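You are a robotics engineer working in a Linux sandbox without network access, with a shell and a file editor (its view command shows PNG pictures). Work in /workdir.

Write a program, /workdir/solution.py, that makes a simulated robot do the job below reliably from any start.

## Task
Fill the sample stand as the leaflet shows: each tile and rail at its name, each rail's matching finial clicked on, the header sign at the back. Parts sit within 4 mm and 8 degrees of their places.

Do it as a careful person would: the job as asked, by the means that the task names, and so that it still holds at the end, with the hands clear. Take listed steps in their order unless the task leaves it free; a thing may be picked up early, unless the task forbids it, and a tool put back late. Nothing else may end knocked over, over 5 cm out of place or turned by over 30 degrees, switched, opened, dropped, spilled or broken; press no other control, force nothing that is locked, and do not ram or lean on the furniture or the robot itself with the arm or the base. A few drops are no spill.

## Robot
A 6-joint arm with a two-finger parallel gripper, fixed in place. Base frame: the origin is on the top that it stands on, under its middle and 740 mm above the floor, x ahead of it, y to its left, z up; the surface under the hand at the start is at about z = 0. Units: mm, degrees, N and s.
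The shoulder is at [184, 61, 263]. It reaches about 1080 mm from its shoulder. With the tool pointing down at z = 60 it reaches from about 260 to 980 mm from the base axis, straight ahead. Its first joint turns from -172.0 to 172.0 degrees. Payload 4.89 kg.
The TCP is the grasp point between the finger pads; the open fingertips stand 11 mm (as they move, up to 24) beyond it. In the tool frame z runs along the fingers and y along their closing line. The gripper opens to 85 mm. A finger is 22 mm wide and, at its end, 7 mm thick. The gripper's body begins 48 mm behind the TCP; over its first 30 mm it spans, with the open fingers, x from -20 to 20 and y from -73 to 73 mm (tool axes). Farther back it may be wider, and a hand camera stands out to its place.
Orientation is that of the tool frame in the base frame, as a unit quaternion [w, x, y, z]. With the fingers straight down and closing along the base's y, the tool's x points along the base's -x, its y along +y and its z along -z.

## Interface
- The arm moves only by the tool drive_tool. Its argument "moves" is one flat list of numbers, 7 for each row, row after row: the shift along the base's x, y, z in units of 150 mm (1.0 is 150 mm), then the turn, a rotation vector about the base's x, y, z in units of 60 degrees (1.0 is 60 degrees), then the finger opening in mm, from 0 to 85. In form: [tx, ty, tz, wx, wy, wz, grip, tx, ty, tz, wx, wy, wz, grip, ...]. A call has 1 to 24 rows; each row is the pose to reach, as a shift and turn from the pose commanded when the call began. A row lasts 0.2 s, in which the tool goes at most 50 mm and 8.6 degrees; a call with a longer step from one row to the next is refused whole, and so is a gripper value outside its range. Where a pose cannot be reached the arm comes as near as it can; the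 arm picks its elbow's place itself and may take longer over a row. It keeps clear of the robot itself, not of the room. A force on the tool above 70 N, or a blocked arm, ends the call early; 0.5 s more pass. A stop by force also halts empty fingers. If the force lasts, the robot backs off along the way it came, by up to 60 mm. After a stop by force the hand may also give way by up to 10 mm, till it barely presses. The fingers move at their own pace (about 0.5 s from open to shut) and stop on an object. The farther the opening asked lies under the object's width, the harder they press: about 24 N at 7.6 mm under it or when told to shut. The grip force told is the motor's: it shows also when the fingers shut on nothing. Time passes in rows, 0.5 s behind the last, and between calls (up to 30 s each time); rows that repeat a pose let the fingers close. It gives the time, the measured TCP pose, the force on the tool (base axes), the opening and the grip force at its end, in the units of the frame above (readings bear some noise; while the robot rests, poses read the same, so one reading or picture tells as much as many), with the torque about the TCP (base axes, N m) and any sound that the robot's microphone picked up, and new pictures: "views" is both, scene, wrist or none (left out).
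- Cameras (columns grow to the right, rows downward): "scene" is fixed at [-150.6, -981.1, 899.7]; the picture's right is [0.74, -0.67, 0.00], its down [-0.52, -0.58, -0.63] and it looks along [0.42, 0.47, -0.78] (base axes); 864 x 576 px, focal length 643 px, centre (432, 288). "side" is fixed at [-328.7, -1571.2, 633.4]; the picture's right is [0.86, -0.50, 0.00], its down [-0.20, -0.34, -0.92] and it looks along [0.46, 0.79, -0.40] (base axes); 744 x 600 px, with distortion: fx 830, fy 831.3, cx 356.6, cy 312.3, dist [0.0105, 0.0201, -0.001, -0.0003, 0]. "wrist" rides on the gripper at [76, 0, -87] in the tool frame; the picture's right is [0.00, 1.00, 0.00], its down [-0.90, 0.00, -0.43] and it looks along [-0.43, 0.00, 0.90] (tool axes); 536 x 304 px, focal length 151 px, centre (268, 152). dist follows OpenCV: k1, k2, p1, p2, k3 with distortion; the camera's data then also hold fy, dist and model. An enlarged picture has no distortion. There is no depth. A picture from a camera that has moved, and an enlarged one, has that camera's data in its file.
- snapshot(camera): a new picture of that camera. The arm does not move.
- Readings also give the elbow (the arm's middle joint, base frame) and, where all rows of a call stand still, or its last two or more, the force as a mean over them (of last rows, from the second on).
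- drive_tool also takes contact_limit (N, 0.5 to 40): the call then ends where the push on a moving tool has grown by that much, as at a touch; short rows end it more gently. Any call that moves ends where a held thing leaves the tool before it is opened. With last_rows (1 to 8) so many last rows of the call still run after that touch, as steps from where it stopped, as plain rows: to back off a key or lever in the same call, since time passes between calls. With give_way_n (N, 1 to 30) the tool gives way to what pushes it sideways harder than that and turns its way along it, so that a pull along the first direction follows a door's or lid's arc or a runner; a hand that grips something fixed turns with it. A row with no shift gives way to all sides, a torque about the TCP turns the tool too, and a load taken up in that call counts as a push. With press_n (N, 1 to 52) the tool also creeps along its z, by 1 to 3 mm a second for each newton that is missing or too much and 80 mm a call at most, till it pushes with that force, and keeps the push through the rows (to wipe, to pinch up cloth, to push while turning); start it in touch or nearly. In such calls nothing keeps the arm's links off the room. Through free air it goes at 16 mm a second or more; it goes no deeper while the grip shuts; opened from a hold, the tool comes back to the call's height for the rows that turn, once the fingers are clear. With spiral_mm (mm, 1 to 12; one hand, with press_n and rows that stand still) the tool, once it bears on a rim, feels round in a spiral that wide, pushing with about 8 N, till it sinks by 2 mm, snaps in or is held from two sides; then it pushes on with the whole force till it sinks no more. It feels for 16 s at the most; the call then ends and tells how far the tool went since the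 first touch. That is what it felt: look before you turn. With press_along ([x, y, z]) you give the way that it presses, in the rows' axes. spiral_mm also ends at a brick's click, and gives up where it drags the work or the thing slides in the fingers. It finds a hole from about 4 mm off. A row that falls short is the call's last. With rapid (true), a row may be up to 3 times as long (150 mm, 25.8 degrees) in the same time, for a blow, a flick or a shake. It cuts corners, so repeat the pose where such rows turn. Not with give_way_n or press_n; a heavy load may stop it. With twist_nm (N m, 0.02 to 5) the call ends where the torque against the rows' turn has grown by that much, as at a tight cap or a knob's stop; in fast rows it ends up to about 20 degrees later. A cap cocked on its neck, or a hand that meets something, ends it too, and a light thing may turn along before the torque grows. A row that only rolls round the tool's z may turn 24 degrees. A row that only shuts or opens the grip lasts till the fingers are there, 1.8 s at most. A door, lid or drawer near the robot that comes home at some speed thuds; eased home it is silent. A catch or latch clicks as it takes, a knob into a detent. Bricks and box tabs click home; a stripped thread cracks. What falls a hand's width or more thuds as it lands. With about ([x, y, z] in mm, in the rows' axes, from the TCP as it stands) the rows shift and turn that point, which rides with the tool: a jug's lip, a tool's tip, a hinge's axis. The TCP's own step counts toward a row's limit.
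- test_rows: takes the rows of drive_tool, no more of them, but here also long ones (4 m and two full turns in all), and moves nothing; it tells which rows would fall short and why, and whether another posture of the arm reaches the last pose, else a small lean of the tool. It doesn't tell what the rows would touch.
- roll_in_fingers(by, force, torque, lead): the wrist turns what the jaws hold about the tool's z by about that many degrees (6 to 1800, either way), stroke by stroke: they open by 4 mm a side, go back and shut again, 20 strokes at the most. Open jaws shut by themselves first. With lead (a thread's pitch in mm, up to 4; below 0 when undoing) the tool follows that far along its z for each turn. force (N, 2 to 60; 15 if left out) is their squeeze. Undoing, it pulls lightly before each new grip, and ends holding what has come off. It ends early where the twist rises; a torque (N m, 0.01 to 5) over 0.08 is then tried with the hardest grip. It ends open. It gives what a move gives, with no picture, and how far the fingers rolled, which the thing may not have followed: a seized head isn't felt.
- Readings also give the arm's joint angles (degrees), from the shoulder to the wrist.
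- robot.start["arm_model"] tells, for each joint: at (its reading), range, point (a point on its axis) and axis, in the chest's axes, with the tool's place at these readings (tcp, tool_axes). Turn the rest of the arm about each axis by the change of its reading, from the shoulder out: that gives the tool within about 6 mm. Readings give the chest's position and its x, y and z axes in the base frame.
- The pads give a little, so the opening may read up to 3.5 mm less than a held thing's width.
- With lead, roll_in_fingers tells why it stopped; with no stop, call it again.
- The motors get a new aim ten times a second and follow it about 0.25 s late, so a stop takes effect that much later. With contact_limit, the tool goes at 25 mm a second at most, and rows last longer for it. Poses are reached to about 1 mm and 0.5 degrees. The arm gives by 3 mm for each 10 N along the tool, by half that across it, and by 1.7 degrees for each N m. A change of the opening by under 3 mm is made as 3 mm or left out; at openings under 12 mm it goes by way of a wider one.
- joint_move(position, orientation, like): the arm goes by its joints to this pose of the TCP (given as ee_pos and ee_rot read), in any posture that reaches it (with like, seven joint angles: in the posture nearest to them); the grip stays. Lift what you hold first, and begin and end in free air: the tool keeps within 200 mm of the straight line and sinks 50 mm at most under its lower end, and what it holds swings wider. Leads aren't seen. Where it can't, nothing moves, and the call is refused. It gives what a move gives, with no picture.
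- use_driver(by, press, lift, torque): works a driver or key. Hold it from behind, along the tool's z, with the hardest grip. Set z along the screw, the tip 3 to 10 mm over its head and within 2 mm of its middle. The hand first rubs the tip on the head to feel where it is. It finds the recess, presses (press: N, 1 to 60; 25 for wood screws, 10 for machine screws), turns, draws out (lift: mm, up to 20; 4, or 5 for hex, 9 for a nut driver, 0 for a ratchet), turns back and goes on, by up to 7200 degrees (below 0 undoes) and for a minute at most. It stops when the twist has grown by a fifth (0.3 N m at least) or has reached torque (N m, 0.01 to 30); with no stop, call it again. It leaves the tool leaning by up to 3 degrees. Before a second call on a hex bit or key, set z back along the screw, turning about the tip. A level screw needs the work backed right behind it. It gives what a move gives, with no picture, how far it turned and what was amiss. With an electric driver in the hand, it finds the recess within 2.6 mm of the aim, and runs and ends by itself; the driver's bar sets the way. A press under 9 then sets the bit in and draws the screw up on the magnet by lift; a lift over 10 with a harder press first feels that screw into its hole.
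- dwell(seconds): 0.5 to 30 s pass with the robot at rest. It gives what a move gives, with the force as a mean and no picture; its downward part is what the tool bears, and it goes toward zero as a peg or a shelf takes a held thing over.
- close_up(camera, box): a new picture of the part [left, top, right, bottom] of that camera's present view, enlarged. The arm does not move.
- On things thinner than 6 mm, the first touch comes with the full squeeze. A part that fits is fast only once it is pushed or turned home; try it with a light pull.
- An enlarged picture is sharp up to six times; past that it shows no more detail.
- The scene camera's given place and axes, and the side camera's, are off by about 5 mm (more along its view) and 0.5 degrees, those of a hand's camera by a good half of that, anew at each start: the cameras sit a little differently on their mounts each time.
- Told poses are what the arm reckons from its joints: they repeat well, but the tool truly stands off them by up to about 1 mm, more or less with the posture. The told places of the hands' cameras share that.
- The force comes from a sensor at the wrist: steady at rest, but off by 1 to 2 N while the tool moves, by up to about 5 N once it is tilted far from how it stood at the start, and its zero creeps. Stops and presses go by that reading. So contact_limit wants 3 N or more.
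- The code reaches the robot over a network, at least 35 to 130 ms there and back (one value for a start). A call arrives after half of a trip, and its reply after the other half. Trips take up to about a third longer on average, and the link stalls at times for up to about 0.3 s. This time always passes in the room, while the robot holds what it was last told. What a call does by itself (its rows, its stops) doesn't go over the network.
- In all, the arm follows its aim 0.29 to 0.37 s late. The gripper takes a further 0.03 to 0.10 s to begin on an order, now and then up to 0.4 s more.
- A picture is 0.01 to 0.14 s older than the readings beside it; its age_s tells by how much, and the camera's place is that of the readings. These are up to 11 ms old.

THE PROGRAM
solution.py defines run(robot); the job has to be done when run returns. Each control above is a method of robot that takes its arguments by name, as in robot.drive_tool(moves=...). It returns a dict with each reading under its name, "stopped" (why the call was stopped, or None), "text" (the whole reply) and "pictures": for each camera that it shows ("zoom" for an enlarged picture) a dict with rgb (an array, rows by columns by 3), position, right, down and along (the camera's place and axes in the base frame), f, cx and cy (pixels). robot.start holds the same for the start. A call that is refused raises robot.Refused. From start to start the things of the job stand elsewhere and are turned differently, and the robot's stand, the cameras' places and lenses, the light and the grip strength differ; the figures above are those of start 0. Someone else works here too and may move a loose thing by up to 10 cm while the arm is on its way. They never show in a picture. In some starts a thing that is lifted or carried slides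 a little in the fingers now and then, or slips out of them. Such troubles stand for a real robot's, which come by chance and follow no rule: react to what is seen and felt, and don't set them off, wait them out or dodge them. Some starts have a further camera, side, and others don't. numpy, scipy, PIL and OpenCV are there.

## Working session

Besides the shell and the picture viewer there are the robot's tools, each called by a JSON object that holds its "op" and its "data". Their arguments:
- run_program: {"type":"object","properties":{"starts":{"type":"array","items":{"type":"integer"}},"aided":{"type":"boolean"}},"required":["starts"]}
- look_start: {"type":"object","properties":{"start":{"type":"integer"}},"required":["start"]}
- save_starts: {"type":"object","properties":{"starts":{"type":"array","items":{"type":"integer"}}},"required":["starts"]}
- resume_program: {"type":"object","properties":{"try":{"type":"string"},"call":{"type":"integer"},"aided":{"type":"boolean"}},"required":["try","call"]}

Start 0 reads:
clock: 0.0
ee_pos: [384.9, -350.3, 311.9]
ee_rot: [0.0, -0.002, 1.0, 0.0]
force: [0.0, 0.0, 0.0]
moment: [0.0, 0.0, 0.0]
opening: 85.3
finger_force: 0.2
joint angles: [-63.5, -1.3, 0.0, 111.3, 110.0, 90.0, -63.7]
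elbow: [62.1, 11.9, 687.9]
chest position: [-0.0, -0.1, 263.0]
chest axes: [[1.0, 0.0004, 0.0], [-0.0004, 1.0, 0.0], [0.0, 0.0, 1.0]]
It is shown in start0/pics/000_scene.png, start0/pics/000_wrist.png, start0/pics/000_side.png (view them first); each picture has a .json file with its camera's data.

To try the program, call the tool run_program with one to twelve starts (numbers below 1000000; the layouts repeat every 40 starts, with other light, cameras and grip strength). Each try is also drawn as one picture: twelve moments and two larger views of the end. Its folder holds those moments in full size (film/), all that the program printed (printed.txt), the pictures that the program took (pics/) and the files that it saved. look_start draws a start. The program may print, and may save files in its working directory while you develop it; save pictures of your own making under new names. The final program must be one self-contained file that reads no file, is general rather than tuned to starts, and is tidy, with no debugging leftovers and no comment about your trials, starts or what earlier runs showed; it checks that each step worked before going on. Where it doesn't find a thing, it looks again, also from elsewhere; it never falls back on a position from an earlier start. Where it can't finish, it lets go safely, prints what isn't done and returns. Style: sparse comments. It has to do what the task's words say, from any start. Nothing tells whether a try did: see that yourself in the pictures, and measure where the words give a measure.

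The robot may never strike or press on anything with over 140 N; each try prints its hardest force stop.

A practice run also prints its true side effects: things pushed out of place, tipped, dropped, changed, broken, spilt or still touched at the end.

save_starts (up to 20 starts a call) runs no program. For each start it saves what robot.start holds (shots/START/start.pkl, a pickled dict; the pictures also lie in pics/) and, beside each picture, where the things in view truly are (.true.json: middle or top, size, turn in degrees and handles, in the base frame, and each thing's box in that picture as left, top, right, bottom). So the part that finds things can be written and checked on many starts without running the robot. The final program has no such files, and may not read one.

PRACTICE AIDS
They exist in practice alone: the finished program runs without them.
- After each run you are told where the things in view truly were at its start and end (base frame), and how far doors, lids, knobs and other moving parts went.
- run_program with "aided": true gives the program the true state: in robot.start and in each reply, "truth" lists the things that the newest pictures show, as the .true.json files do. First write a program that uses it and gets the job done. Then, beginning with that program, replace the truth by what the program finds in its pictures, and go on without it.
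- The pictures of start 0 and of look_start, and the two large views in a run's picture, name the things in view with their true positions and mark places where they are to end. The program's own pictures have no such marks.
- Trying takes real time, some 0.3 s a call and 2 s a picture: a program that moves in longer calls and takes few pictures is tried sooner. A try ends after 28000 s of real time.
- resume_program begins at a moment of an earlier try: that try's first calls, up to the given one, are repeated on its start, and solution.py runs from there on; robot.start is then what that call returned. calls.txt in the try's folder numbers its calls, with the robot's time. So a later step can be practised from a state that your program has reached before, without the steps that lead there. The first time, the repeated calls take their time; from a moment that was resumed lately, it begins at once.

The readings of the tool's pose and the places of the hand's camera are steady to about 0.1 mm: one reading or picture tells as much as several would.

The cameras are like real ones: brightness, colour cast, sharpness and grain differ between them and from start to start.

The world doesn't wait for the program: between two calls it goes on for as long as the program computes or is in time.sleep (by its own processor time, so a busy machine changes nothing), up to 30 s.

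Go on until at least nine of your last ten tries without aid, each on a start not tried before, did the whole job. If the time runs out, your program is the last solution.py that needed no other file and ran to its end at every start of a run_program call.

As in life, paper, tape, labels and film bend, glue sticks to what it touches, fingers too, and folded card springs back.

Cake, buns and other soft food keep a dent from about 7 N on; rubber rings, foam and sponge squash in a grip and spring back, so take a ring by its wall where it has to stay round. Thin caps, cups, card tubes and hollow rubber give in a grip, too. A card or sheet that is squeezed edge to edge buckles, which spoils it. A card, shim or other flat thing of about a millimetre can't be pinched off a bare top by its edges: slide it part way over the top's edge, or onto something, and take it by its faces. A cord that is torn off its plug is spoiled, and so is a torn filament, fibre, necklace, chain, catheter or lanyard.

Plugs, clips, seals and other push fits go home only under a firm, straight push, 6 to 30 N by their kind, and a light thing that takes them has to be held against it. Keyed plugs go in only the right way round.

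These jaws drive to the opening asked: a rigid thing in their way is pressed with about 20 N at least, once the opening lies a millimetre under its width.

```bash
cd /workdir && ls -laR . | head -50 && cat start0/pics/*.json && nproc && python3 --version
```

```text
.:
total 16
drwxr-xr-x  4 agent agent 4096 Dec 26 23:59 .
drwxr-xr-x 22 root  root  4096 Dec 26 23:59 ..
drwxr-xr-x  2 agent agent 4096 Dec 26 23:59 pics
drwxr-xr-x  3 agent agent 4096 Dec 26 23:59 start0

./pics:
total 8
drwxr-xr-x 2 agent agent 4096 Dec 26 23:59 .
drwxr-xr-x 4 agent agent 4096 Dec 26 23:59 ..

./start0:
total 12
drwxr-xr-x 3 agent agent 4096 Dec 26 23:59 .
drwxr-xr-x 4 agent agent 4096 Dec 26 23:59 ..
drwxr-xr-x 2 agent agent 4096 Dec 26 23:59 pics

./start0/pics:
total 1472
drwxr-xr-x 2 agent agent   4096 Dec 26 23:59 .
drwxr-xr-x 3 agent agent   4096 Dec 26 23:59 ..
-rw-r--r-- 1 agent agent    197 Jan  1  1970 000_scene.json
-rw-r--r-- 1 agent agent 674248 Jan  1  1970 000_scene.png
-rw-r--r-- 1 agent agent    271 Jan  1  1970 000_side.json
-rw-r--r-- 1 agent agent 570661 Jan  1  1970 000_side.png
-rw-r--r-- 1 agent agent    191 Jan  1  1970 000_wrist.json
-rw-r--r-- 1 agent agent 235932 Jan  1  1970 000_wrist.png
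{"position": [-150.6, -981.1, 899.7], "right": [0.7427, -0.6696, 0.0], "down": [-0.5211, -0.5781, -0.6279], "along": [0.4204, 0.4664, -0.7783], "f": 642.8, "cx": 432.0, "cy": 288.0, "age_s": 0.125}{"position": [-328.7, -1571.2, 633.4], "right": [0.8645, -0.5027, 0.0], "down": [-0.2, -0.344, -0.9174], "along": [0.4611, 0.7931, -0.398], "f": 830.0, "cx": 356.6, "cy": 312.3, "fy": 831.3, "dist": [0.0105, 0.0201, -0.001, -0.0003, 0], "model": "radial", "age_s": 0.105}{"position": [308.3, -351.7, 399.0], "right": [-0.0036, 1.0, -0.0], "down": [0.9022, 0.0033, 0.4312], "along": [0.4312, 0.0016, -0.9022], "f": 151.3, "cx": 268.0, "cy": 152.0, "age_s": 0.111}2
Python 3.13.15
```

View /workdir/start0/pics/000_scene.png

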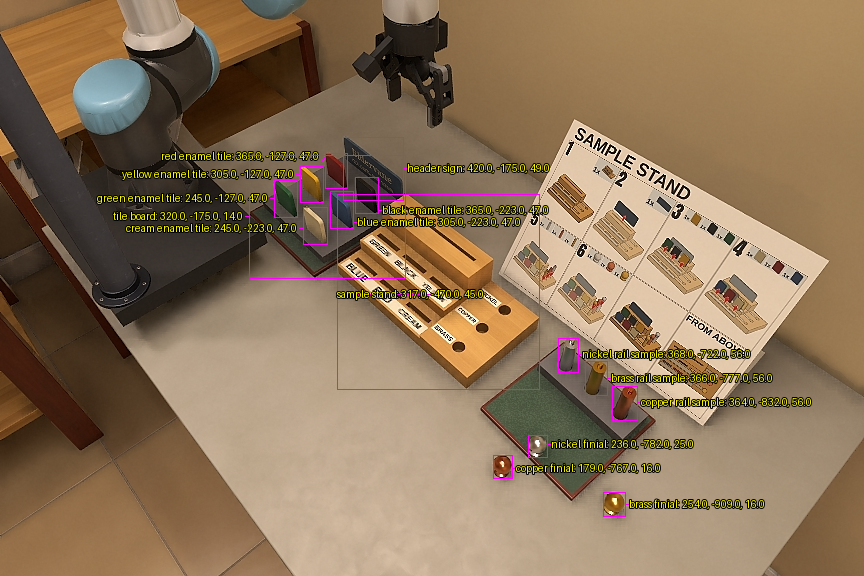

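View /workdir/start0/pics/000_wrist.png

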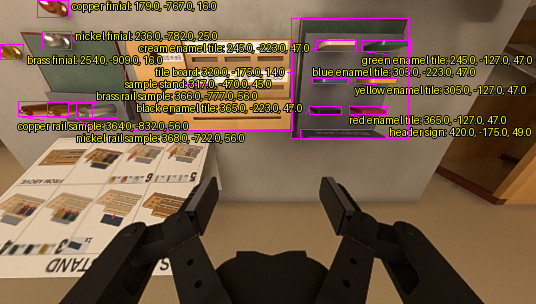

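View /workdir/start0/pics/000_side.png

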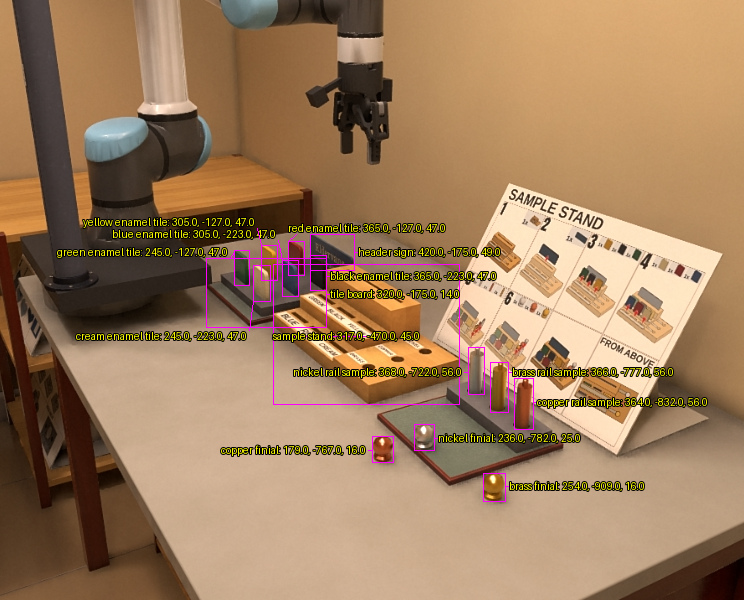

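{"op": "save_starts", "data": {"starts": [0,1,2,3,4,5,6,7,8,9,10,11,12,13,14,15,16,17,18,19]}}

```text
shots/0: start.pkl, pics/000_scene.true.json, pics/000_wrist.true.json, pics/000_side.true.json
shots/1: start.pkl, pics/000_scene.true.json, pics/000_wrist.true.json, pics/000_side.true.json
shots/2: start.pkl, pics/000_scene.true.json, pics/000_wrist.true.json, pics/000_side.true.json
shots/3: start.pkl, pics/000_scene.true.json, pics/000_wrist.true.json, pics/000_side.true.json
shots/4: start.pkl, pics/000_scene.true.json, pics/000_wrist.true.json, pics/000_side.true.json
shots/5: start.pkl, pics/000_scene.true.json, pics/000_wrist.true.json, pics/000_side.true.json
shots/6: start.pkl, pics/000_scene.true.json, pics/000_wrist.true.json, pics/000_side.true.json
shots/7: start.pkl, pics/000_scene.true.json, pics/000_wrist.true.json, pics/000_side.true.json
shots/8: start.pkl, pics/000_scene.true.json, pics/000_wrist.true.json, pics/000_side.true.json
shots/9: start.pkl, pics/000_scene.true.json, pics/000_wrist.true.json, pics/000_side.true.json
shots/10: start.pkl, pics/000_scene.true.json, pics/000_wrist.true.json, pics/000_side.true.json
shots/11: start.pkl, pics/000_scene.true.json, pics/000_wrist.true.json, pics/000_side.true.json
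shots/12: start.pkl, pics/000_scene.true.json, pics/000_wrist.true.json, pics/000_side.true.json
shots/13: start.pkl, pics/000_scene.true.json, pics/000_wrist.true.json, pics/000_side.true.json
shots/14: start.pkl, pics/000_scene.true.json, pics/000_wrist.true.json, pics/000_side.true.json
shots/15: start.pkl, pics/000_scene.true.json, pics/000_wrist.true.json, pics/000_side.true.json
shots/16: start.pkl, pics/000_scene.true.json, pics/000_wrist.true.json, pics/000_side.true.json
shots/17: start.pkl, pics/000_scene.true.json, pics/000_wrist.true.json, pics/000_side.true.json
shots/18: start.pkl, pics/000_scene.true.json, pics/000_wrist.true.json, pics/000_side.true.json
shots/19: start.pkl, pics/000_scene.true.json, pics/000_wrist.true.json, pics/000_side.true.json
```

```bash
cd /workdir && ls shots/0 shots/0/pics; cat shots/0/pics/000_scene.true.json; python3 -c "
import pickle
s=pickle.load(open('shots/0/start.pkl','rb'))
for k,v in s.items():
    if k=='pictures':
        for c,p in v.items(): print(c,{a:(b.shape if a=='rgb' else b) for a,b in p.items()})
    else: print(k,v)
"; pip list 2>/dev/null; fc-list | head
```

```text
shots/0:
pics
start.pkl

shots/0/pics:
000_scene.json
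000_scene.png
000_scene.true.json
000_side.json
000_side.png
000_side.true.json
000_wrist.json
000_wrist.png
000_wrist.true.json
{"time_s": 0.0, "things": [{"name": "sample stand", "centre": [317.0, -470.0, 45.0], "size": [330.0, 170.0, 90.0], "yaw": -89.0, "tilt": 0, "foot_top_z": [0.0, 90.0], "box": [337, 194, 539, 389]}, {"name": "blue enamel tile", "centre": [305.0, -223.0, 47.0], "size": [54.0, 8.0, 72.0], "yaw": -90.0, "tilt": 0, "foot_top_z": [11.0, 83.0], "box": [330, 191, 353, 228]}, {"name": "red enamel tile", "centre": [365.0, -127.0, 47.0], "size": [54.0, 8.0, 72.0], "yaw": -90.0, "tilt": 0, "foot_top_z": [11.0, 83.0], "box": [325, 153, 347, 188]}, {"name": "cream enamel tile", "centre": [245.0, -223.0, 47.0], "size": [54.0, 8.0, 72.0], "yaw": -90.0, "tilt": 0, "foot_top_z": [11.0, 83.0], "box": [303, 207, 327, 244]}, {"name": "green enamel tile", "centre": [245.0, -127.0, 47.0], "size": [54.0, 8.0, 72.0], "yaw": -90.0, "tilt": 0, "foot_top_z": [11.0, 83.0], "box": [274, 180, 297, 217]}, {"name": "black enamel tile", "centre": [365.0, -223.0, 47.0], "size": [54.0, 8.0, 72.0], "yaw": -90.0, "tilt": 0, "foot_top_z": [11.0, 83.0], "box": [355, 177, 378, 213]}, {"name": "yellow enamel tile", "centre": [305.0, -127.0, 47.0], "size": [54.0, 8.0, 72.0], "yaw": -90.0, "tilt": 0, "foot_top_z": [11.0, 83.0], "box": [300, 166, 323, 202]}, {"name": "header sign", "centre": [420.0, -175.0, 49.0], "size": [180.0, 5.0, 75.0], "yaw": -90.0, "tilt": 0, "foot_top_z": [11.0, 86.0], "box": [343, 137, 403, 200]}, {"name": "brass rail sample", "centre": [366.0, -777.0, 56.0], "size": [20.0, 20.0, 90.0], "yaw": -92.0, "tilt": 0, "foot_top_z": [11.0, 101.0], "box": [585, 361, 607, 395]}, {"name": "copper rail sample", "centre": [364.0, -832.0, 56.0], "size": [20.0, 20.0, 90.0], "yaw":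 -92.0, "tilt": 0, "foot_top_z": [11.0, 101.0], "box": [612, 386, 637, 420]}, {"name": "nickel rail sample", "centre": [368.0, -722.0, 56.0], "size": [20.0, 20.0, 90.0], "yaw": -92.0, "tilt": 0, "foot_top_z": [11.0, 101.0], "box": [558, 338, 578, 372]}, {"name": "brass finial", "centre": [254.0, -909.0, 16.0], "size": [27.0, 27.0, 32.0], "yaw": -146.0, "tilt": 0, "foot_top_z": [0.0, 32.0], "box": [603, 492, 625, 516]}, {"name": "copper finial", "centre": [179.0, -767.0, 16.0], "size": [27.0, 27.0, 32.0], "yaw": -18.0, "tilt": 0, "foot_top_z": [0.0, 32.0], "box": [493, 455, 512, 478]}, {"name": "nickel finial", "centre": [236.0, -782.0, 25.0], "size": [27.0, 27.0, 32.0], "yaw": 20.0, "tilt": 0, "foot_top_z": [9.0, 41.0], "box": [528, 435, 547, 457]}, {"name": "tile board", "centre": [320.0, -175.0, 14.0], "size": [220.0, 260.0, 27.0], "yaw": -90.0, "tilt": 0, "foot_top_z": [0.0, 27.0], "box": [249, 155, 405, 278]}]}stopped None
text clock: 0.0
ee_pos: [384.9, -350.3, 311.9]
ee_rot: [0.0, -0.002, 1.0, 0.0]
force: [0.0, 0.0, 0.0]
moment: [0.0, 0.0, 0.0]
opening: 85.3
finger_force: 0.2
joint angles: [-63.5, -1.3, 0.0, 111.3, 110.0, 90.0, -63.7]
elbow: [62.1, 11.9, 687.9]
chest position: [-0.0, -0.1, 263.0]
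chest axes: [[1.0, 0.0004, 0.0], [-0.0004, 1.0, 0.0], [0.0, 0.0, 1.0]]
clock 0.0
ee_pos [384.9, -350.3, 311.9]
ee_rot [0.0, -0.002, 1.0, 0.0]
force [0.0, 0.0, 0.0]
moment [0.0, 0.0, 0.0]
opening 85.3
finger_force 0.2
joint angles [-63.5, -1.3, 0.0, 111.3, 110.0, 90.0, -63.7]
elbow [62.1, 11.9, 687.9]
chest position [-0.0, -0.1, 263.0]
chest axes [[1.0, 0.0004, 0.0], [-0.0004, 1.0, 0.0], [0.0, 0.0, 1.0]]
scene {'position': array([-150.6, -981.1,  899.7]), 'right': array([ 0.7427, -0.6696,  0.    ]), 'down': array([-0.5211, -0.5781, -0.6279]), 'along': array([ 0.4204,  0.4664, -0.7783]), 'f': 642.8, 'cx': 432.0, 'cy': 288.0, 'age_s': 0.125, 'rgb': (576, 864, 3)}
wrist {'position': array([ 308.3, -351.7,  399. ]), 'right': array([-0.0036,  1.    , -0.    ]), 'down': array([0.9022, 0.0033, 0.4312]), 'along': array([ 0.4312,  0.0016, -0.9022]), 'f': 151.3, 'cx': 268.0, 'cy': 152.0, 'age_s': 0.111, 'rgb': (304, 536, 3)}
side {'position': array([ -328.7, -1571.2,   633.4]), 'right': array([ 0.8645, -0.5027,  0.    ]), 'down': array([-0.2   , -0.344 , -0.9174]), 'along': array([ 0.4611,  0.7931, -0.398 ]), 'f': 830.0, 'cx': 356.6, 'cy': 312.3, 'fy': 831.3, 'dist': array([ 0.0105,  0.0201, -0.001 , -0.0003,  0.    ]), 'model': 'radial', 'age_s': 0.105, 'rgb': (600, 744, 3)}
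arm_model {'at': [-63.48, -1.34, 0.0, 111.35, 110.04, 89.97, -63.67], 'range': [[-170.0, 170.0], [-95.0, 112.0], [0.0, 0.0], [2.0, 164.0], [-66.0, 273.0], [-170.0, 170.0], [-175.0, 175.0]], 'point': [[60.0, 0.0, 0.0], [183.5, 61.6, 0.0], [183.5, 61.6, 0.0], [61.8, 12.0, 424.9], [226.3, -317.6, 290.8], [339.9, -260.9, 290.8], [384.6, -350.4, 190.9]], 'axis': [[0.0, 0.0, 1.0], [0.8948, 0.4464, 0.0], [0.0, 0.0, 0.0], [0.8948, 0.4464, 0.0], [-0.8948, -0.4464, 0.0], [-0.4464, 0.8948, -0.0007], [0.0008, -0.0003, -1.0]], 'slides': [False, False, False, False, False, False, False], 'tcp': [384.8, -350.4, 48.8], 'tool_axes': [[-1.0, -0.0032, -0.0008], [-0.0032, 1.0, -0.0003], [0.0008, -0.0003, -1.0]]}bash: fc-list: command not found
```

```bash
cd /workdir && python3 -c "
from PIL import Image
import numpy as np
for g in range(5):
    ims=[Image.open(f'shots/{i}/pics/000_scene.png') for i in range(g*4,g*4+4)]
    print([i.size for i in ims])
    W=max(i.size[0] for i in ims);H=max(i.size[1] for i in ims)
    M=Image.new('RGB',(2*W,2*H))
    for k,i in enumerate(ims): M.paste(i,((k%2)*W,(k//2)*H))
    M.save(f'/tmp/m{g}.png')
"; python3 -c "
import importlib.metadata as m
print([(d.name,d.version) for d in m.distributions()])"; find / -name "*.ttf" -o -name "*.otf" 2>/dev/null | head
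```

```text
[(864, 576), (864, 576), (864, 576), (864, 576)]
[(864, 576), (864, 576), (864, 576), (864, 576)]
[(864, 576), (864, 576), (864, 576), (864, 576)]
[(864, 576), (864, 576), (864, 576), (864, 576)]
[(864, 576), (864, 576), (864, 576), (864, 576)]
[('opencv-python-headless', '4.12.0.88'), ('PyOpenGL', '3.1.10'), ('scipy', '1.16.1'), ('pillow', '12.3.0'), ('fsspec', '2024.12.0'), ('numpy', '2.3.5'), ('absl-py', '2.2.2'), ('glfw', '2.10.0'), ('mujoco', '3.10.0'), ('etils', '1.12.0'), ('typing_extensions', '4.15.0'), ('importlib_resources', '6.4.4'), ('zipp', '3.21.0')]
```

View /tmp/m0.png

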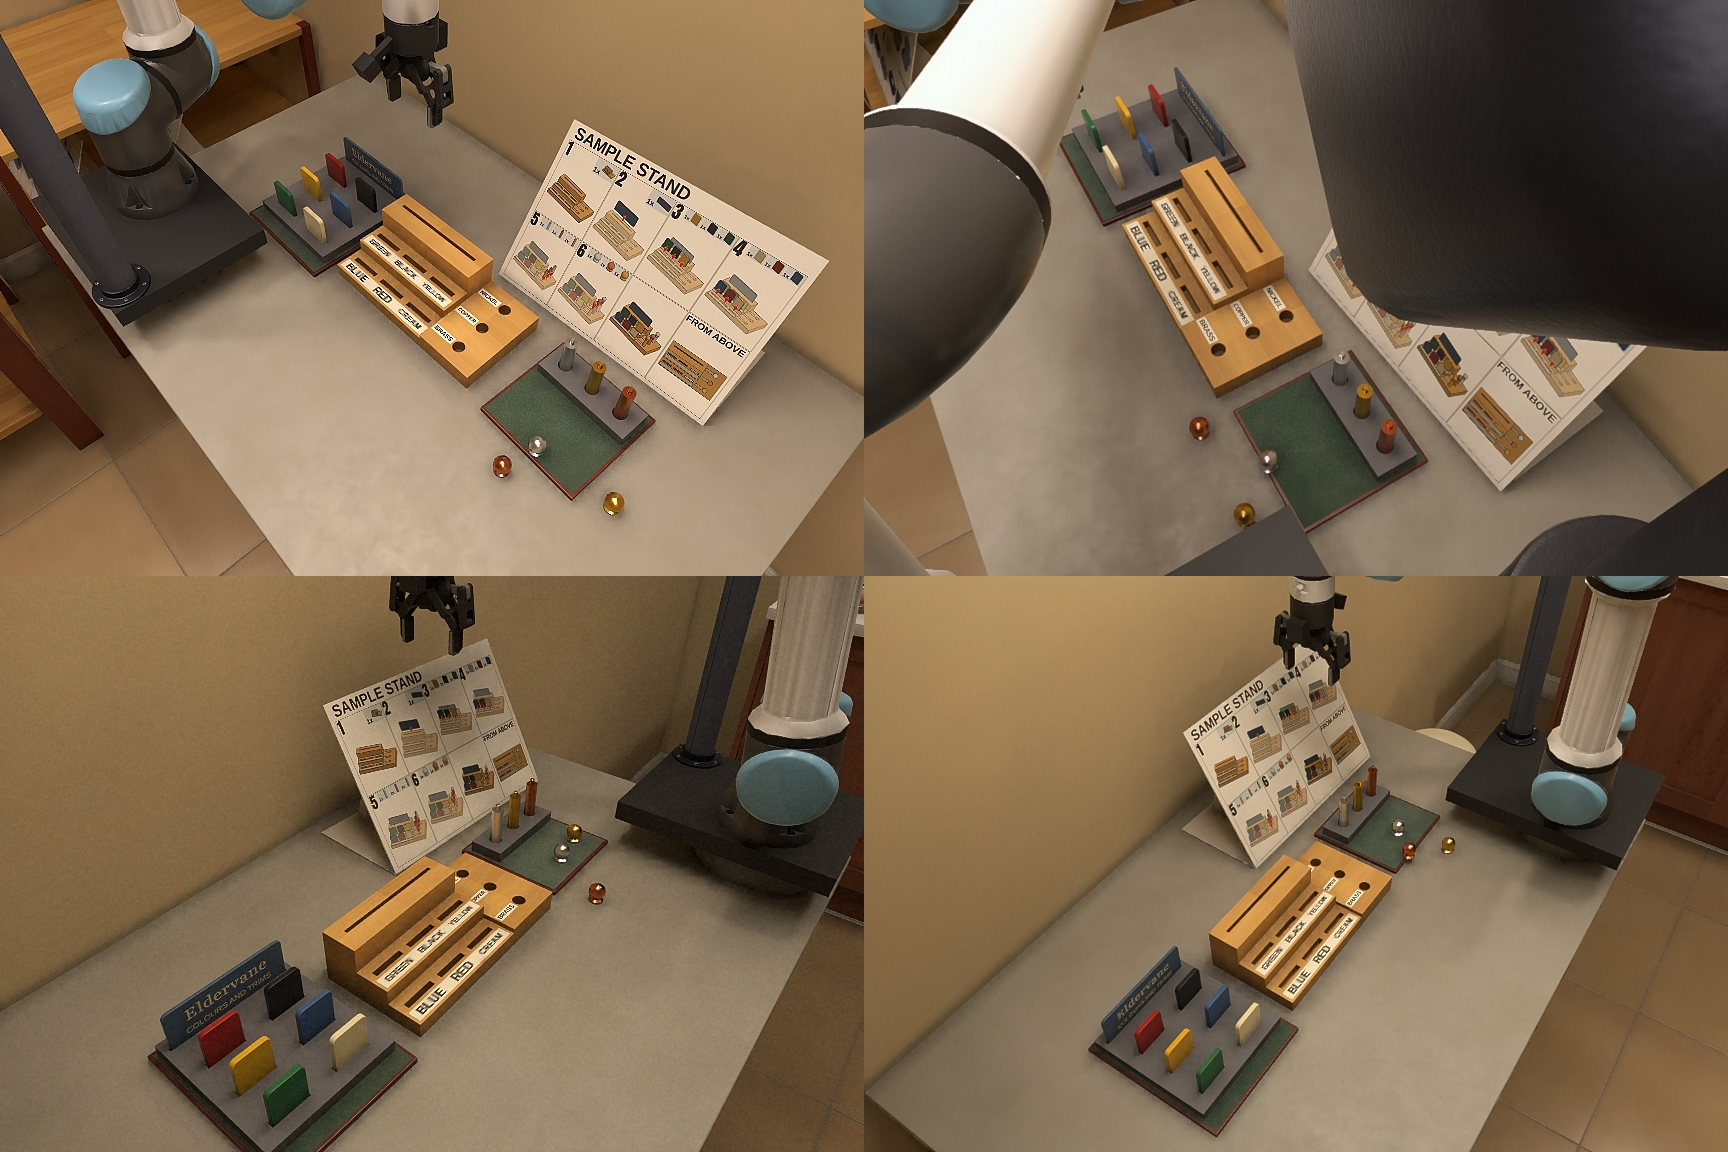

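View /tmp/m1.png

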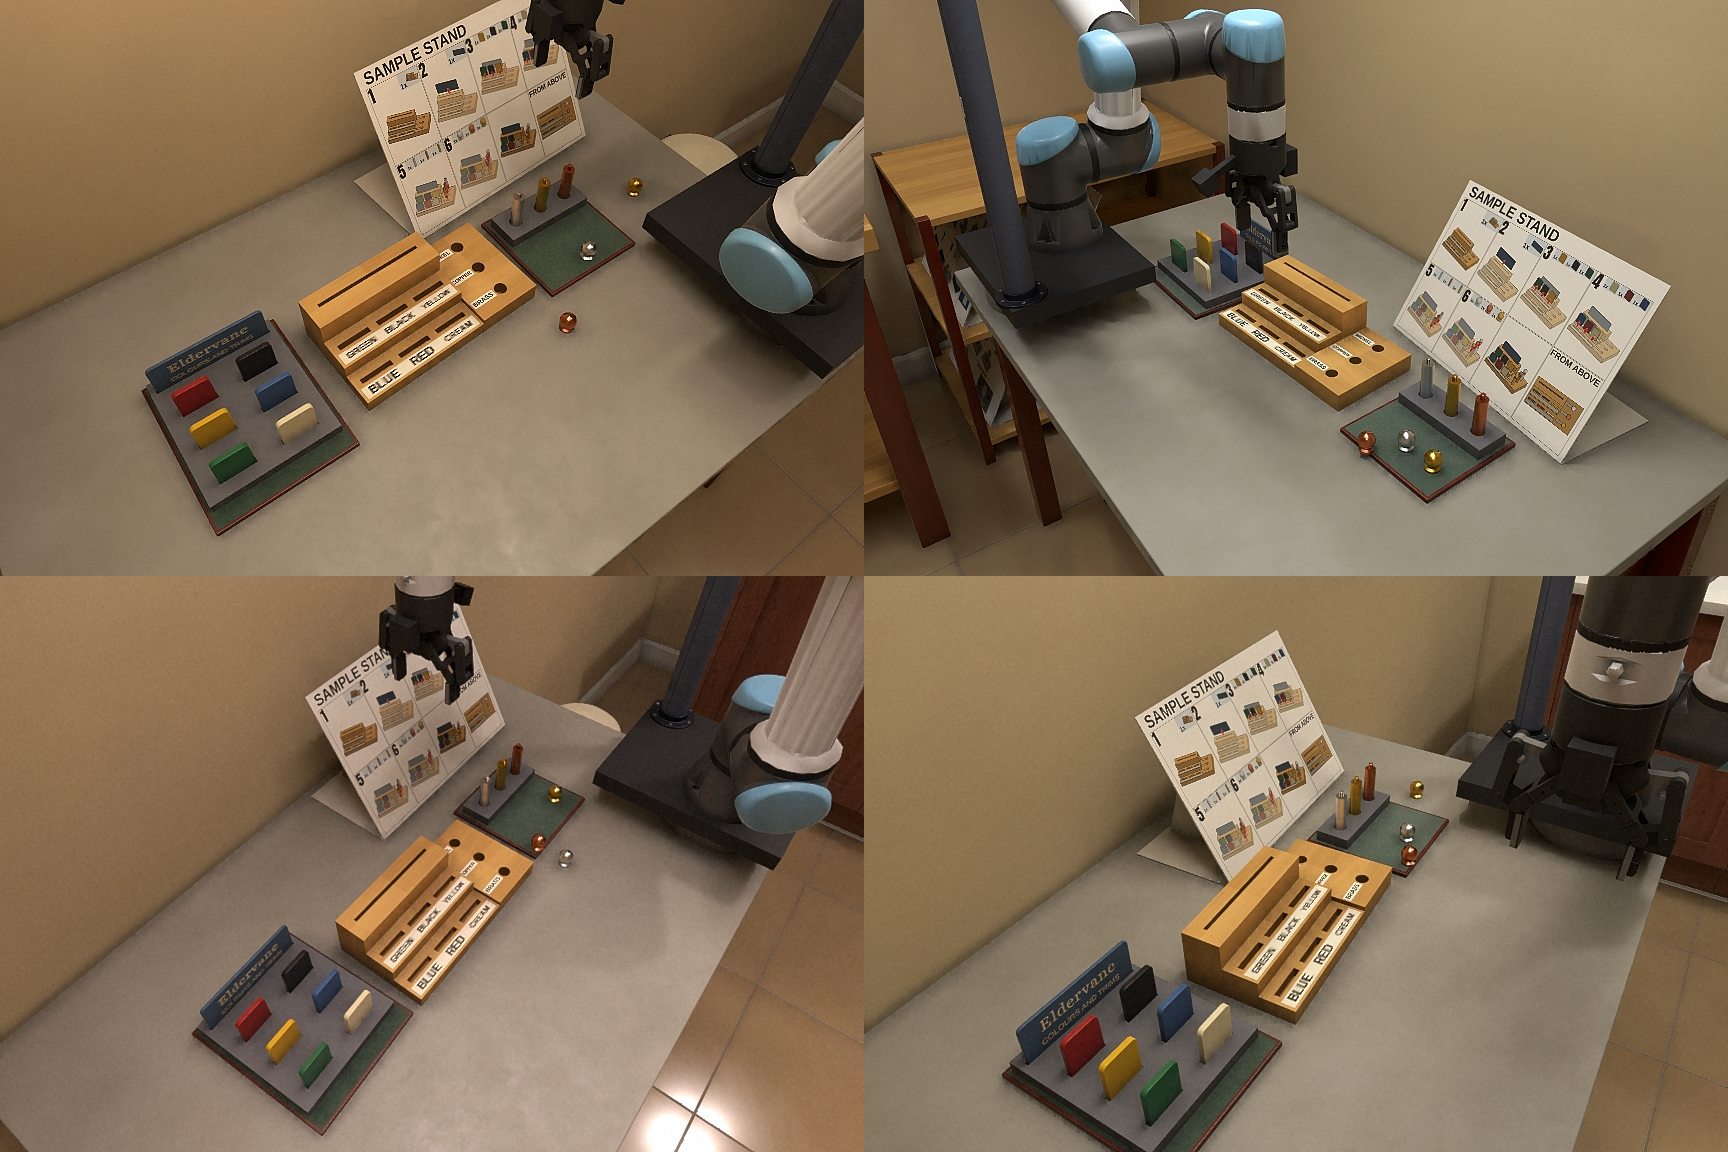

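View /tmp/m2.png

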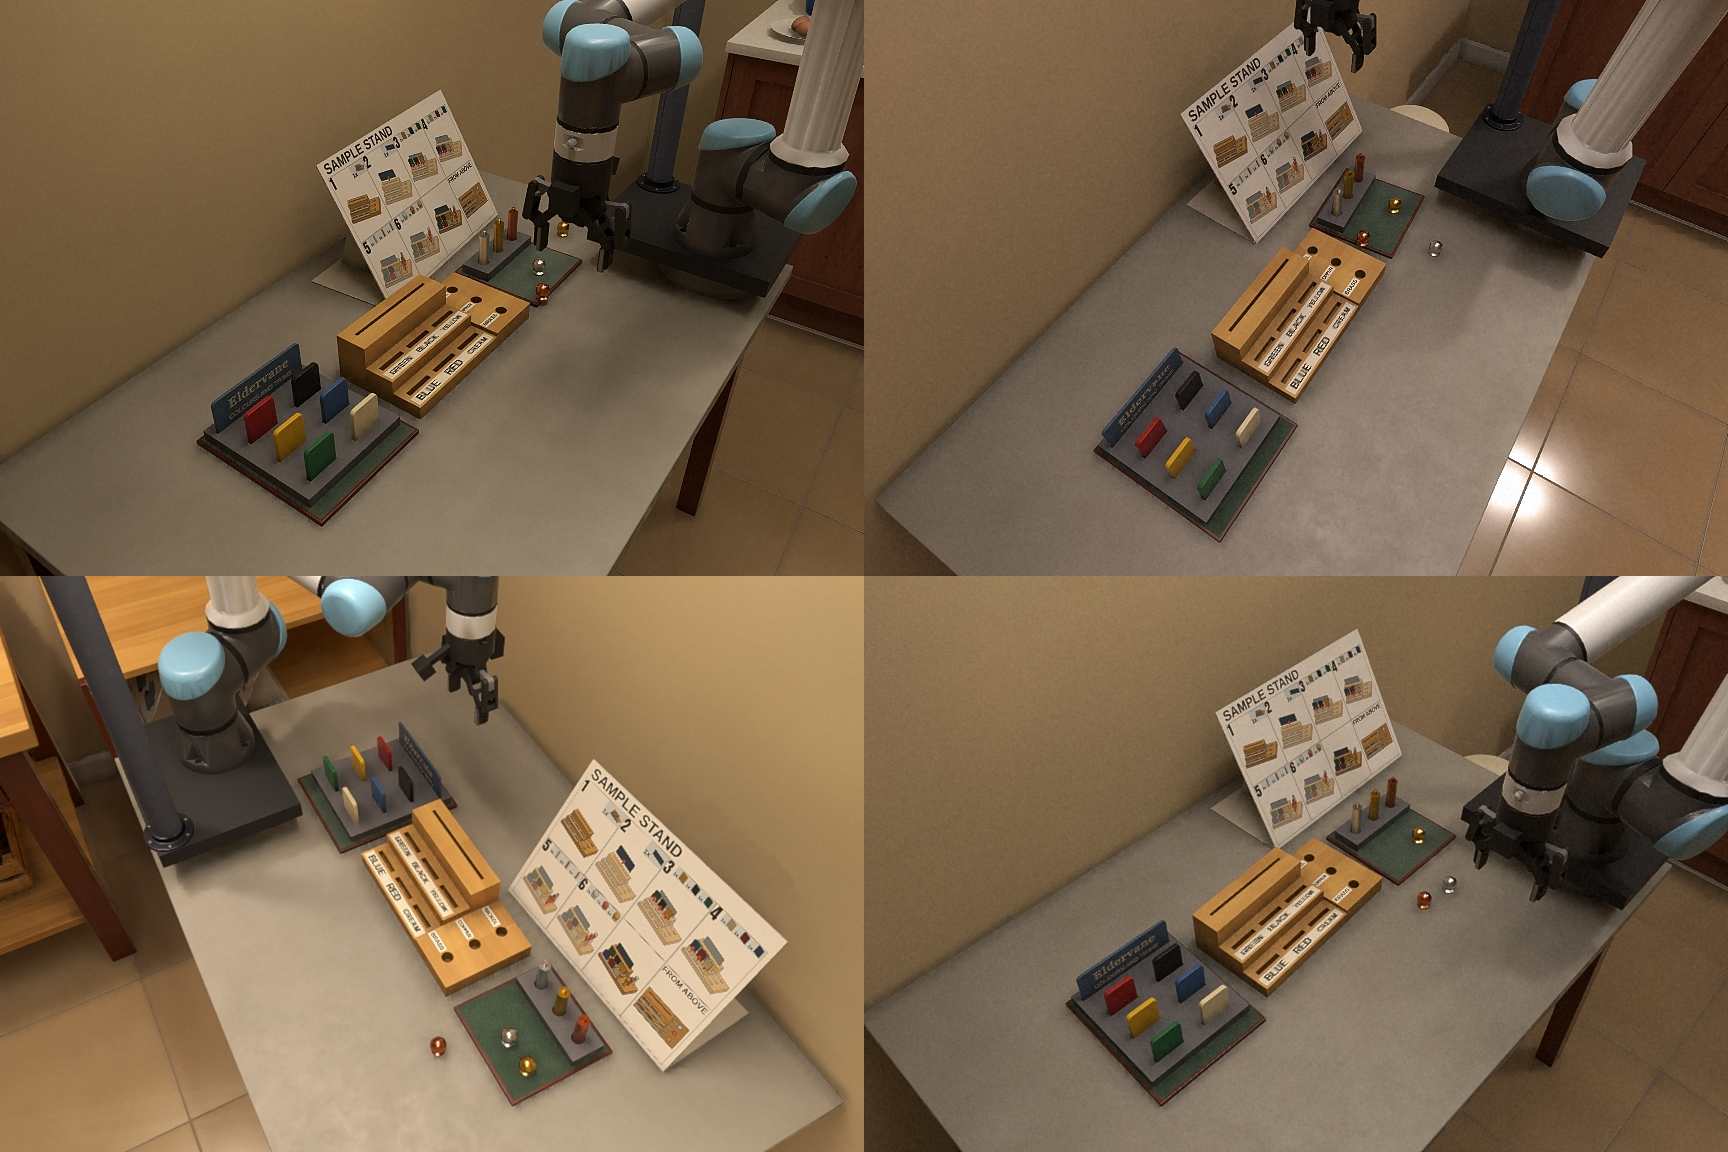

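```bash
cd /workdir && cat > /tmp/tr.py <<'E'
import json,pickle,sys,glob,numpy as np
for i in range(int(sys.argv[1]),int(sys.argv[2])):
    T={}
    for f in glob.glob(f'shots/{i}/pics/*.true.json'):
        for t in json.load(open(f))['things']: T[t['name']]=t
    s=pickle.load(open(f'shots/{i}/start.pkl','rb'))
    st=T['sample stand']
    c=np.array(st['centre'][:2]);a=np.radians(st['yaw'])
    R=np.array([[np.cos(a),np.sin(a)],[-np.sin(a),np.cos(a)]])
    def rel(n):
        if n not in T: return None
        t=T[n]; return tuple(int(round(v)) for v in R@(np.array(t['centre'][:2])-c))+(int(t['foot_top_z'][0]),int(t['yaw']-st['yaw']))
    print(i,'stand',st['centre'],st['yaw'],'ee',s['ee_pos'],s['ee_rot'],'cam',s['pictures']['scene']['position'],list(s['pictures']),s['pictures']['wrist']['f'],len(T))
    print('    board',rel('tile board'),'rail',rel('brass rail sample'),'fin',[rel(m+' finial')[:3] for m in('brass','copper','nickel') if rel(m+' finial')])
E
python3 /tmp/tr.py 0 20
```

```text
0 stand [317.0, -470.0, 45.0] -89.0 ee [384.9, -350.3, 311.9] [0.0, -0.002, 1.0, 0.0] cam [-150.6 -981.1  899.7] ['scene', 'wrist', 'side'] 151.3 15
    board (-295, 8, 0, -1) rail (308, 44, 11, -3) fin [(438, -71, 0), (295, -143, 0), (311, -86, 9)]
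1 stand [520.0, -300.0, 45.0] -180.0 ee [623.0, -156.4, 354.3] [0.0, 0.0, 1.0, 0.001] cam [-64.3 -98.6 917.5] ['scene', 'wrist', 'side'] 151.3 15
    board (-305, 20, 0, 360) rail (290, 70, 11, 0) fin [(330, -126, 0), (198, -125, 0), (286, -69, 9)]
2 stand [520.0, -300.0, 45.0] -180.0 ee [296.4, -505.7, 353.6] [0.0, 0.0, 1.0, 0.0] cam [1137.4  155.   722.7] ['scene', 'wrist', 'side'] 151.3 16
    board None rail (290, 70, 11, 0) fin [(345, -25, 9), (229, -132, 0), (279, -37, 9)]
3 stand [525.0, -302.0, 45.0] 179.0 ee [251.7, -471.8, 330.1] [0.0, 0.0, 1.0, 0.0] cam [1282.   192.7 1124.3] ['scene', 'wrist', 'side'] 151.3 16
    board None rail (294, 73, 11, -359) fin [(318, -124, 0), (252, -72, 9), (295, -22, 9)]
4 stand [516.0, -320.0, 45.0] -177.0 ee [222.4, -381.2, 297.2] [0.0, -0.001, 1.0, 0.001] cam [864.7 200.1 933.2] ['scene', 'wrist', 'side'] 151.3 16
    board None rail (288, 35, 11, -3) fin [(469, -26, 0), (164, -160, 0), (288, -82, 9)]
5 stand [317.0, -481.0, 45.0] -85.0 ee [155.5, -578.9, 320.8] [0.0, 0.001, 1.0, 0.0] cam [ -375.9 -1407.1   827.6] ['scene', 'wrist', 'side'] 151.3 15
    board None rail (304, 23, 11, -3) fin [(353, -76, 9), (262, -119, 9), (298, -72, 9)]
6 stand [520.0, -300.0, 45.0] -180.0 ee [420.2, -407.1, 367.6] [-0.001, -0.001, 1.0, -0.001] cam [1014.9   56.1  927.3] ['scene', 'wrist', 'side'] 151.3 16
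    board None rail (290, 70, 11, 0) fin [(345, -25, 9), (218, -64, 9), (223, -121, 0)]
7 stand [518.0, -317.0, 45.0] -177.0 ee [643.5, 36.9, 358.4] [0.001, 0.0, 1.0, 0.0] cam [1204.7   91.3  726.9] ['scene', 'wrist', 'side'] 151.3 14
    board None rail (290, 38, 11, -3) fin [(438, -26, 0), (220, -93, 9), (282, -66, 9)]
8 stand [521.0, -312.0, 45.0] 178.0 ee [561.1, -63.5, 308.6] [0.001, 0.0, 1.0, 0.0] cam [1410.3  309.2  892.5] ['scene', 'wrist', 'side'] 151.3 14
    board None rail (289, 68, 11, -358) fin [(461, 14, 0), (223, -76, 9), (292, -27, 9)]
9 stand [520.0, -300.0, 45.0] 180.0 ee [223.2, -431.6, 333.3] [0.0, 0.0, 1.0, 0.0] cam [1018.     2.8  953.3] ['scene', 'wrist', 'side'] 151.3 16
    board None rail (285, 71, 11, -355) fin [(319, -25, 9), (204, -12, 9), (267, -146, 0)]
10 stand [308.0, -483.0, 45.0] -89.0 ee [430.5, -336.0, 327.2] [0.0, 0.0, 1.0, 0.0] cam [  -90.7 -1192.4  1206.6] ['scene', 'wrist', 'side'] 151.3 15
    board (-308, 17, 0, -1) rail (288, 57, 11, -1) fin [(341, -39, 9), (242, -143, 0), (286, -38, 9)]
11 stand [522.0, -319.0, 45.0] -176.0 ee [440.2, 31.1, 300.9] [0.0, 0.0, 1.0, 0.0] cam [1219.1  355.6 1123.4] ['scene', 'wrist', 'side'] 151.3 14
    board None rail (295, 31, 11, -4) fin [(315, -68, 9), (183, -170, 0), (247, -185, 0)]
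12 stand [314.0, -479.0, 45.0] -92.0 ee [446.3, -300.0, 356.2] [0.0, 0.0, 1.0, 0.0] cam [   16.1 -1139.1   797.3] ['scene', 'wrist', 'side'] 151.3 15
    board (-304, -5, 0, 2) rail (289, 66, 11, 2) fin [(369, -1, 9), (229, -195, 0), (292, -29, 9)]
13 stand [529.0, -312.0, 45.0] -178.0 ee [633.1, 4.0, 351.1] [0.0, 0.0, 1.0, 0.001] cam [1139.6  123.   799.8] ['scene', 'wrist', 'side'] 151.3 14
    board None rail (301, 66, 11, -1) fin [(349, -138, 0), (245, -30, 9), (212, -200, 0)]
14 stand [520.0, -300.0, 45.0] 180.0 ee [545.8, -111.9, 293.0] [0.0, 0.0, 1.0, 0.0] cam [1240.7  -58.6  714.6] ['scene', 'wrist', 'side'] 151.3 14
    board None rail (290, 70, 11, -360) fin [(488, 87, 0), (181, -13, -6), (226, -155, 0)]
15 stand [518.0, -306.0, 45.0] 178.0 ee [528.3, -297.1, 316.4] [0.0, 0.0, 1.0, 0.001] cam [1276.    61.4  661.2] ['scene', 'wrist', 'side'] 151.3 16
    board (-307, 3, 0, 2) rail (299, 86, 11, -353) fin [(365, -2, 9), (196, -148, 0), (263, -124, 0)]
16 stand [300.0, -480.0, 45.0] -90.0 ee [-141.8, -762.7, 354.7] [0.0, 0.0, 1.0, -0.001] cam [ -200.5 -1018.1   934.9] ['scene', 'wrist', 'side'] 151.3 14
    board None rail (290, 70, 11, 0) fin [(456, -19, 0), (254, -123, 0), (290, -25, 9)]
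17 stand [518.0, -217.0, 45.0] 175.0 ee [431.6, -353.1, 272.7] [0.0, 0.0, 1.0, 0.0] cam [1256.4  294.2 1138.8] ['scene', 'wrist', 'side'] 151.3 16
    board None rail (282, 78, 11, -355) fin [(418, 117, 0), (191, -176, 0), (291, -17, 9)]
18 stand [523.0, -219.0, 45.0] -178.0 ee [568.3, 232.5, 266.5] [0.0, 0.0, 1.0, 0.0] cam [997.5 476.6 807.6] ['scene', 'wrist', 'side'] 151.3 14
    board None rail (289, 43, 11, -1) fin [(481, 45, 0), (201, -81, 9), (171, -156, 0)]
19 stand [527.0, -311.0, 45.0] -180.0 ee [611.9, -183.9, 302.6] [0.0, -0.001, 1.0, 0.0] cam [-165.9   82.3  746.1] ['scene', 'wrist', 'side'] 151.3 15
    board (-298, 9, 0, 360) rail (297, 59, 11, 0) fin [(352, -36, 9), (206, -65, 9), (202, -152, 0)]
```

{"op": "save_starts", "data": {"starts": [20,21,22,23,24,25,26,27,28,29,30,31,32,33,34,35,36,37,38,39]}}

```text
shots/20: start.pkl, pics/000_scene.true.json, pics/000_wrist.true.json, pics/000_side.true.json
shots/21: start.pkl, pics/000_scene.true.json, pics/000_wrist.true.json, pics/000_side.true.json
shots/22: start.pkl, pics/000_scene.true.json, pics/000_wrist.true.json, pics/000_side.true.json
shots/23: start.pkl, pics/000_scene.true.json, pics/000_wrist.true.json, pics/000_side.true.json
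shots/24: start.pkl, pics/000_scene.true.json, pics/000_wrist.true.json, pics/000_side.true.json
shots/25: start.pkl, pics/000_scene.true.json, pics/000_wrist.true.json, pics/000_side.true.json
shots/26: start.pkl, pics/000_scene.true.json, pics/000_wrist.true.json, pics/000_side.true.json
shots/27: start.pkl, pics/000_scene.true.json, pics/000_wrist.true.json, pics/000_side.true.json
shots/28: start.pkl, pics/000_scene.true.json, pics/000_wrist.true.json, pics/000_side.true.json
shots/29: start.pkl, pics/000_scene.true.json, pics/000_wrist.true.json, pics/000_side.true.json
shots/30: start.pkl, pics/000_scene.true.json, pics/000_wrist.true.json, pics/000_side.true.json
shots/31: start.pkl, pics/000_scene.true.json, pics/000_wrist.true.json, pics/000_side.true.json
shots/32: start.pkl, pics/000_scene.true.json, pics/000_wrist.true.json, pics/000_side.true.json
shots/33: start.pkl, pics/000_scene.true.json, pics/000_wrist.true.json, pics/000_side.true.json
shots/34: start.pkl, pics/000_scene.true.json, pics/000_wrist.true.json, pics/000_side.true.json
shots/35: start.pkl, pics/000_scene.true.json, pics/000_wrist.true.json, pics/000_side.true.json
shots/36: start.pkl, pics/000_scene.true.json, pics/000_wrist.true.json, pics/000_side.true.json
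shots/37: start.pkl, pics/000_scene.true.json, pics/000_wrist.true.json, pics/000_side.true.json
shots/38: start.pkl, pics/000_scene.true.json, pics/000_wrist.true.json, pics/000_side.true.json
shots/39: start.pkl, pics/000_scene.true.json, pics/000_wrist.true.json, pics/000_side.true.json
```

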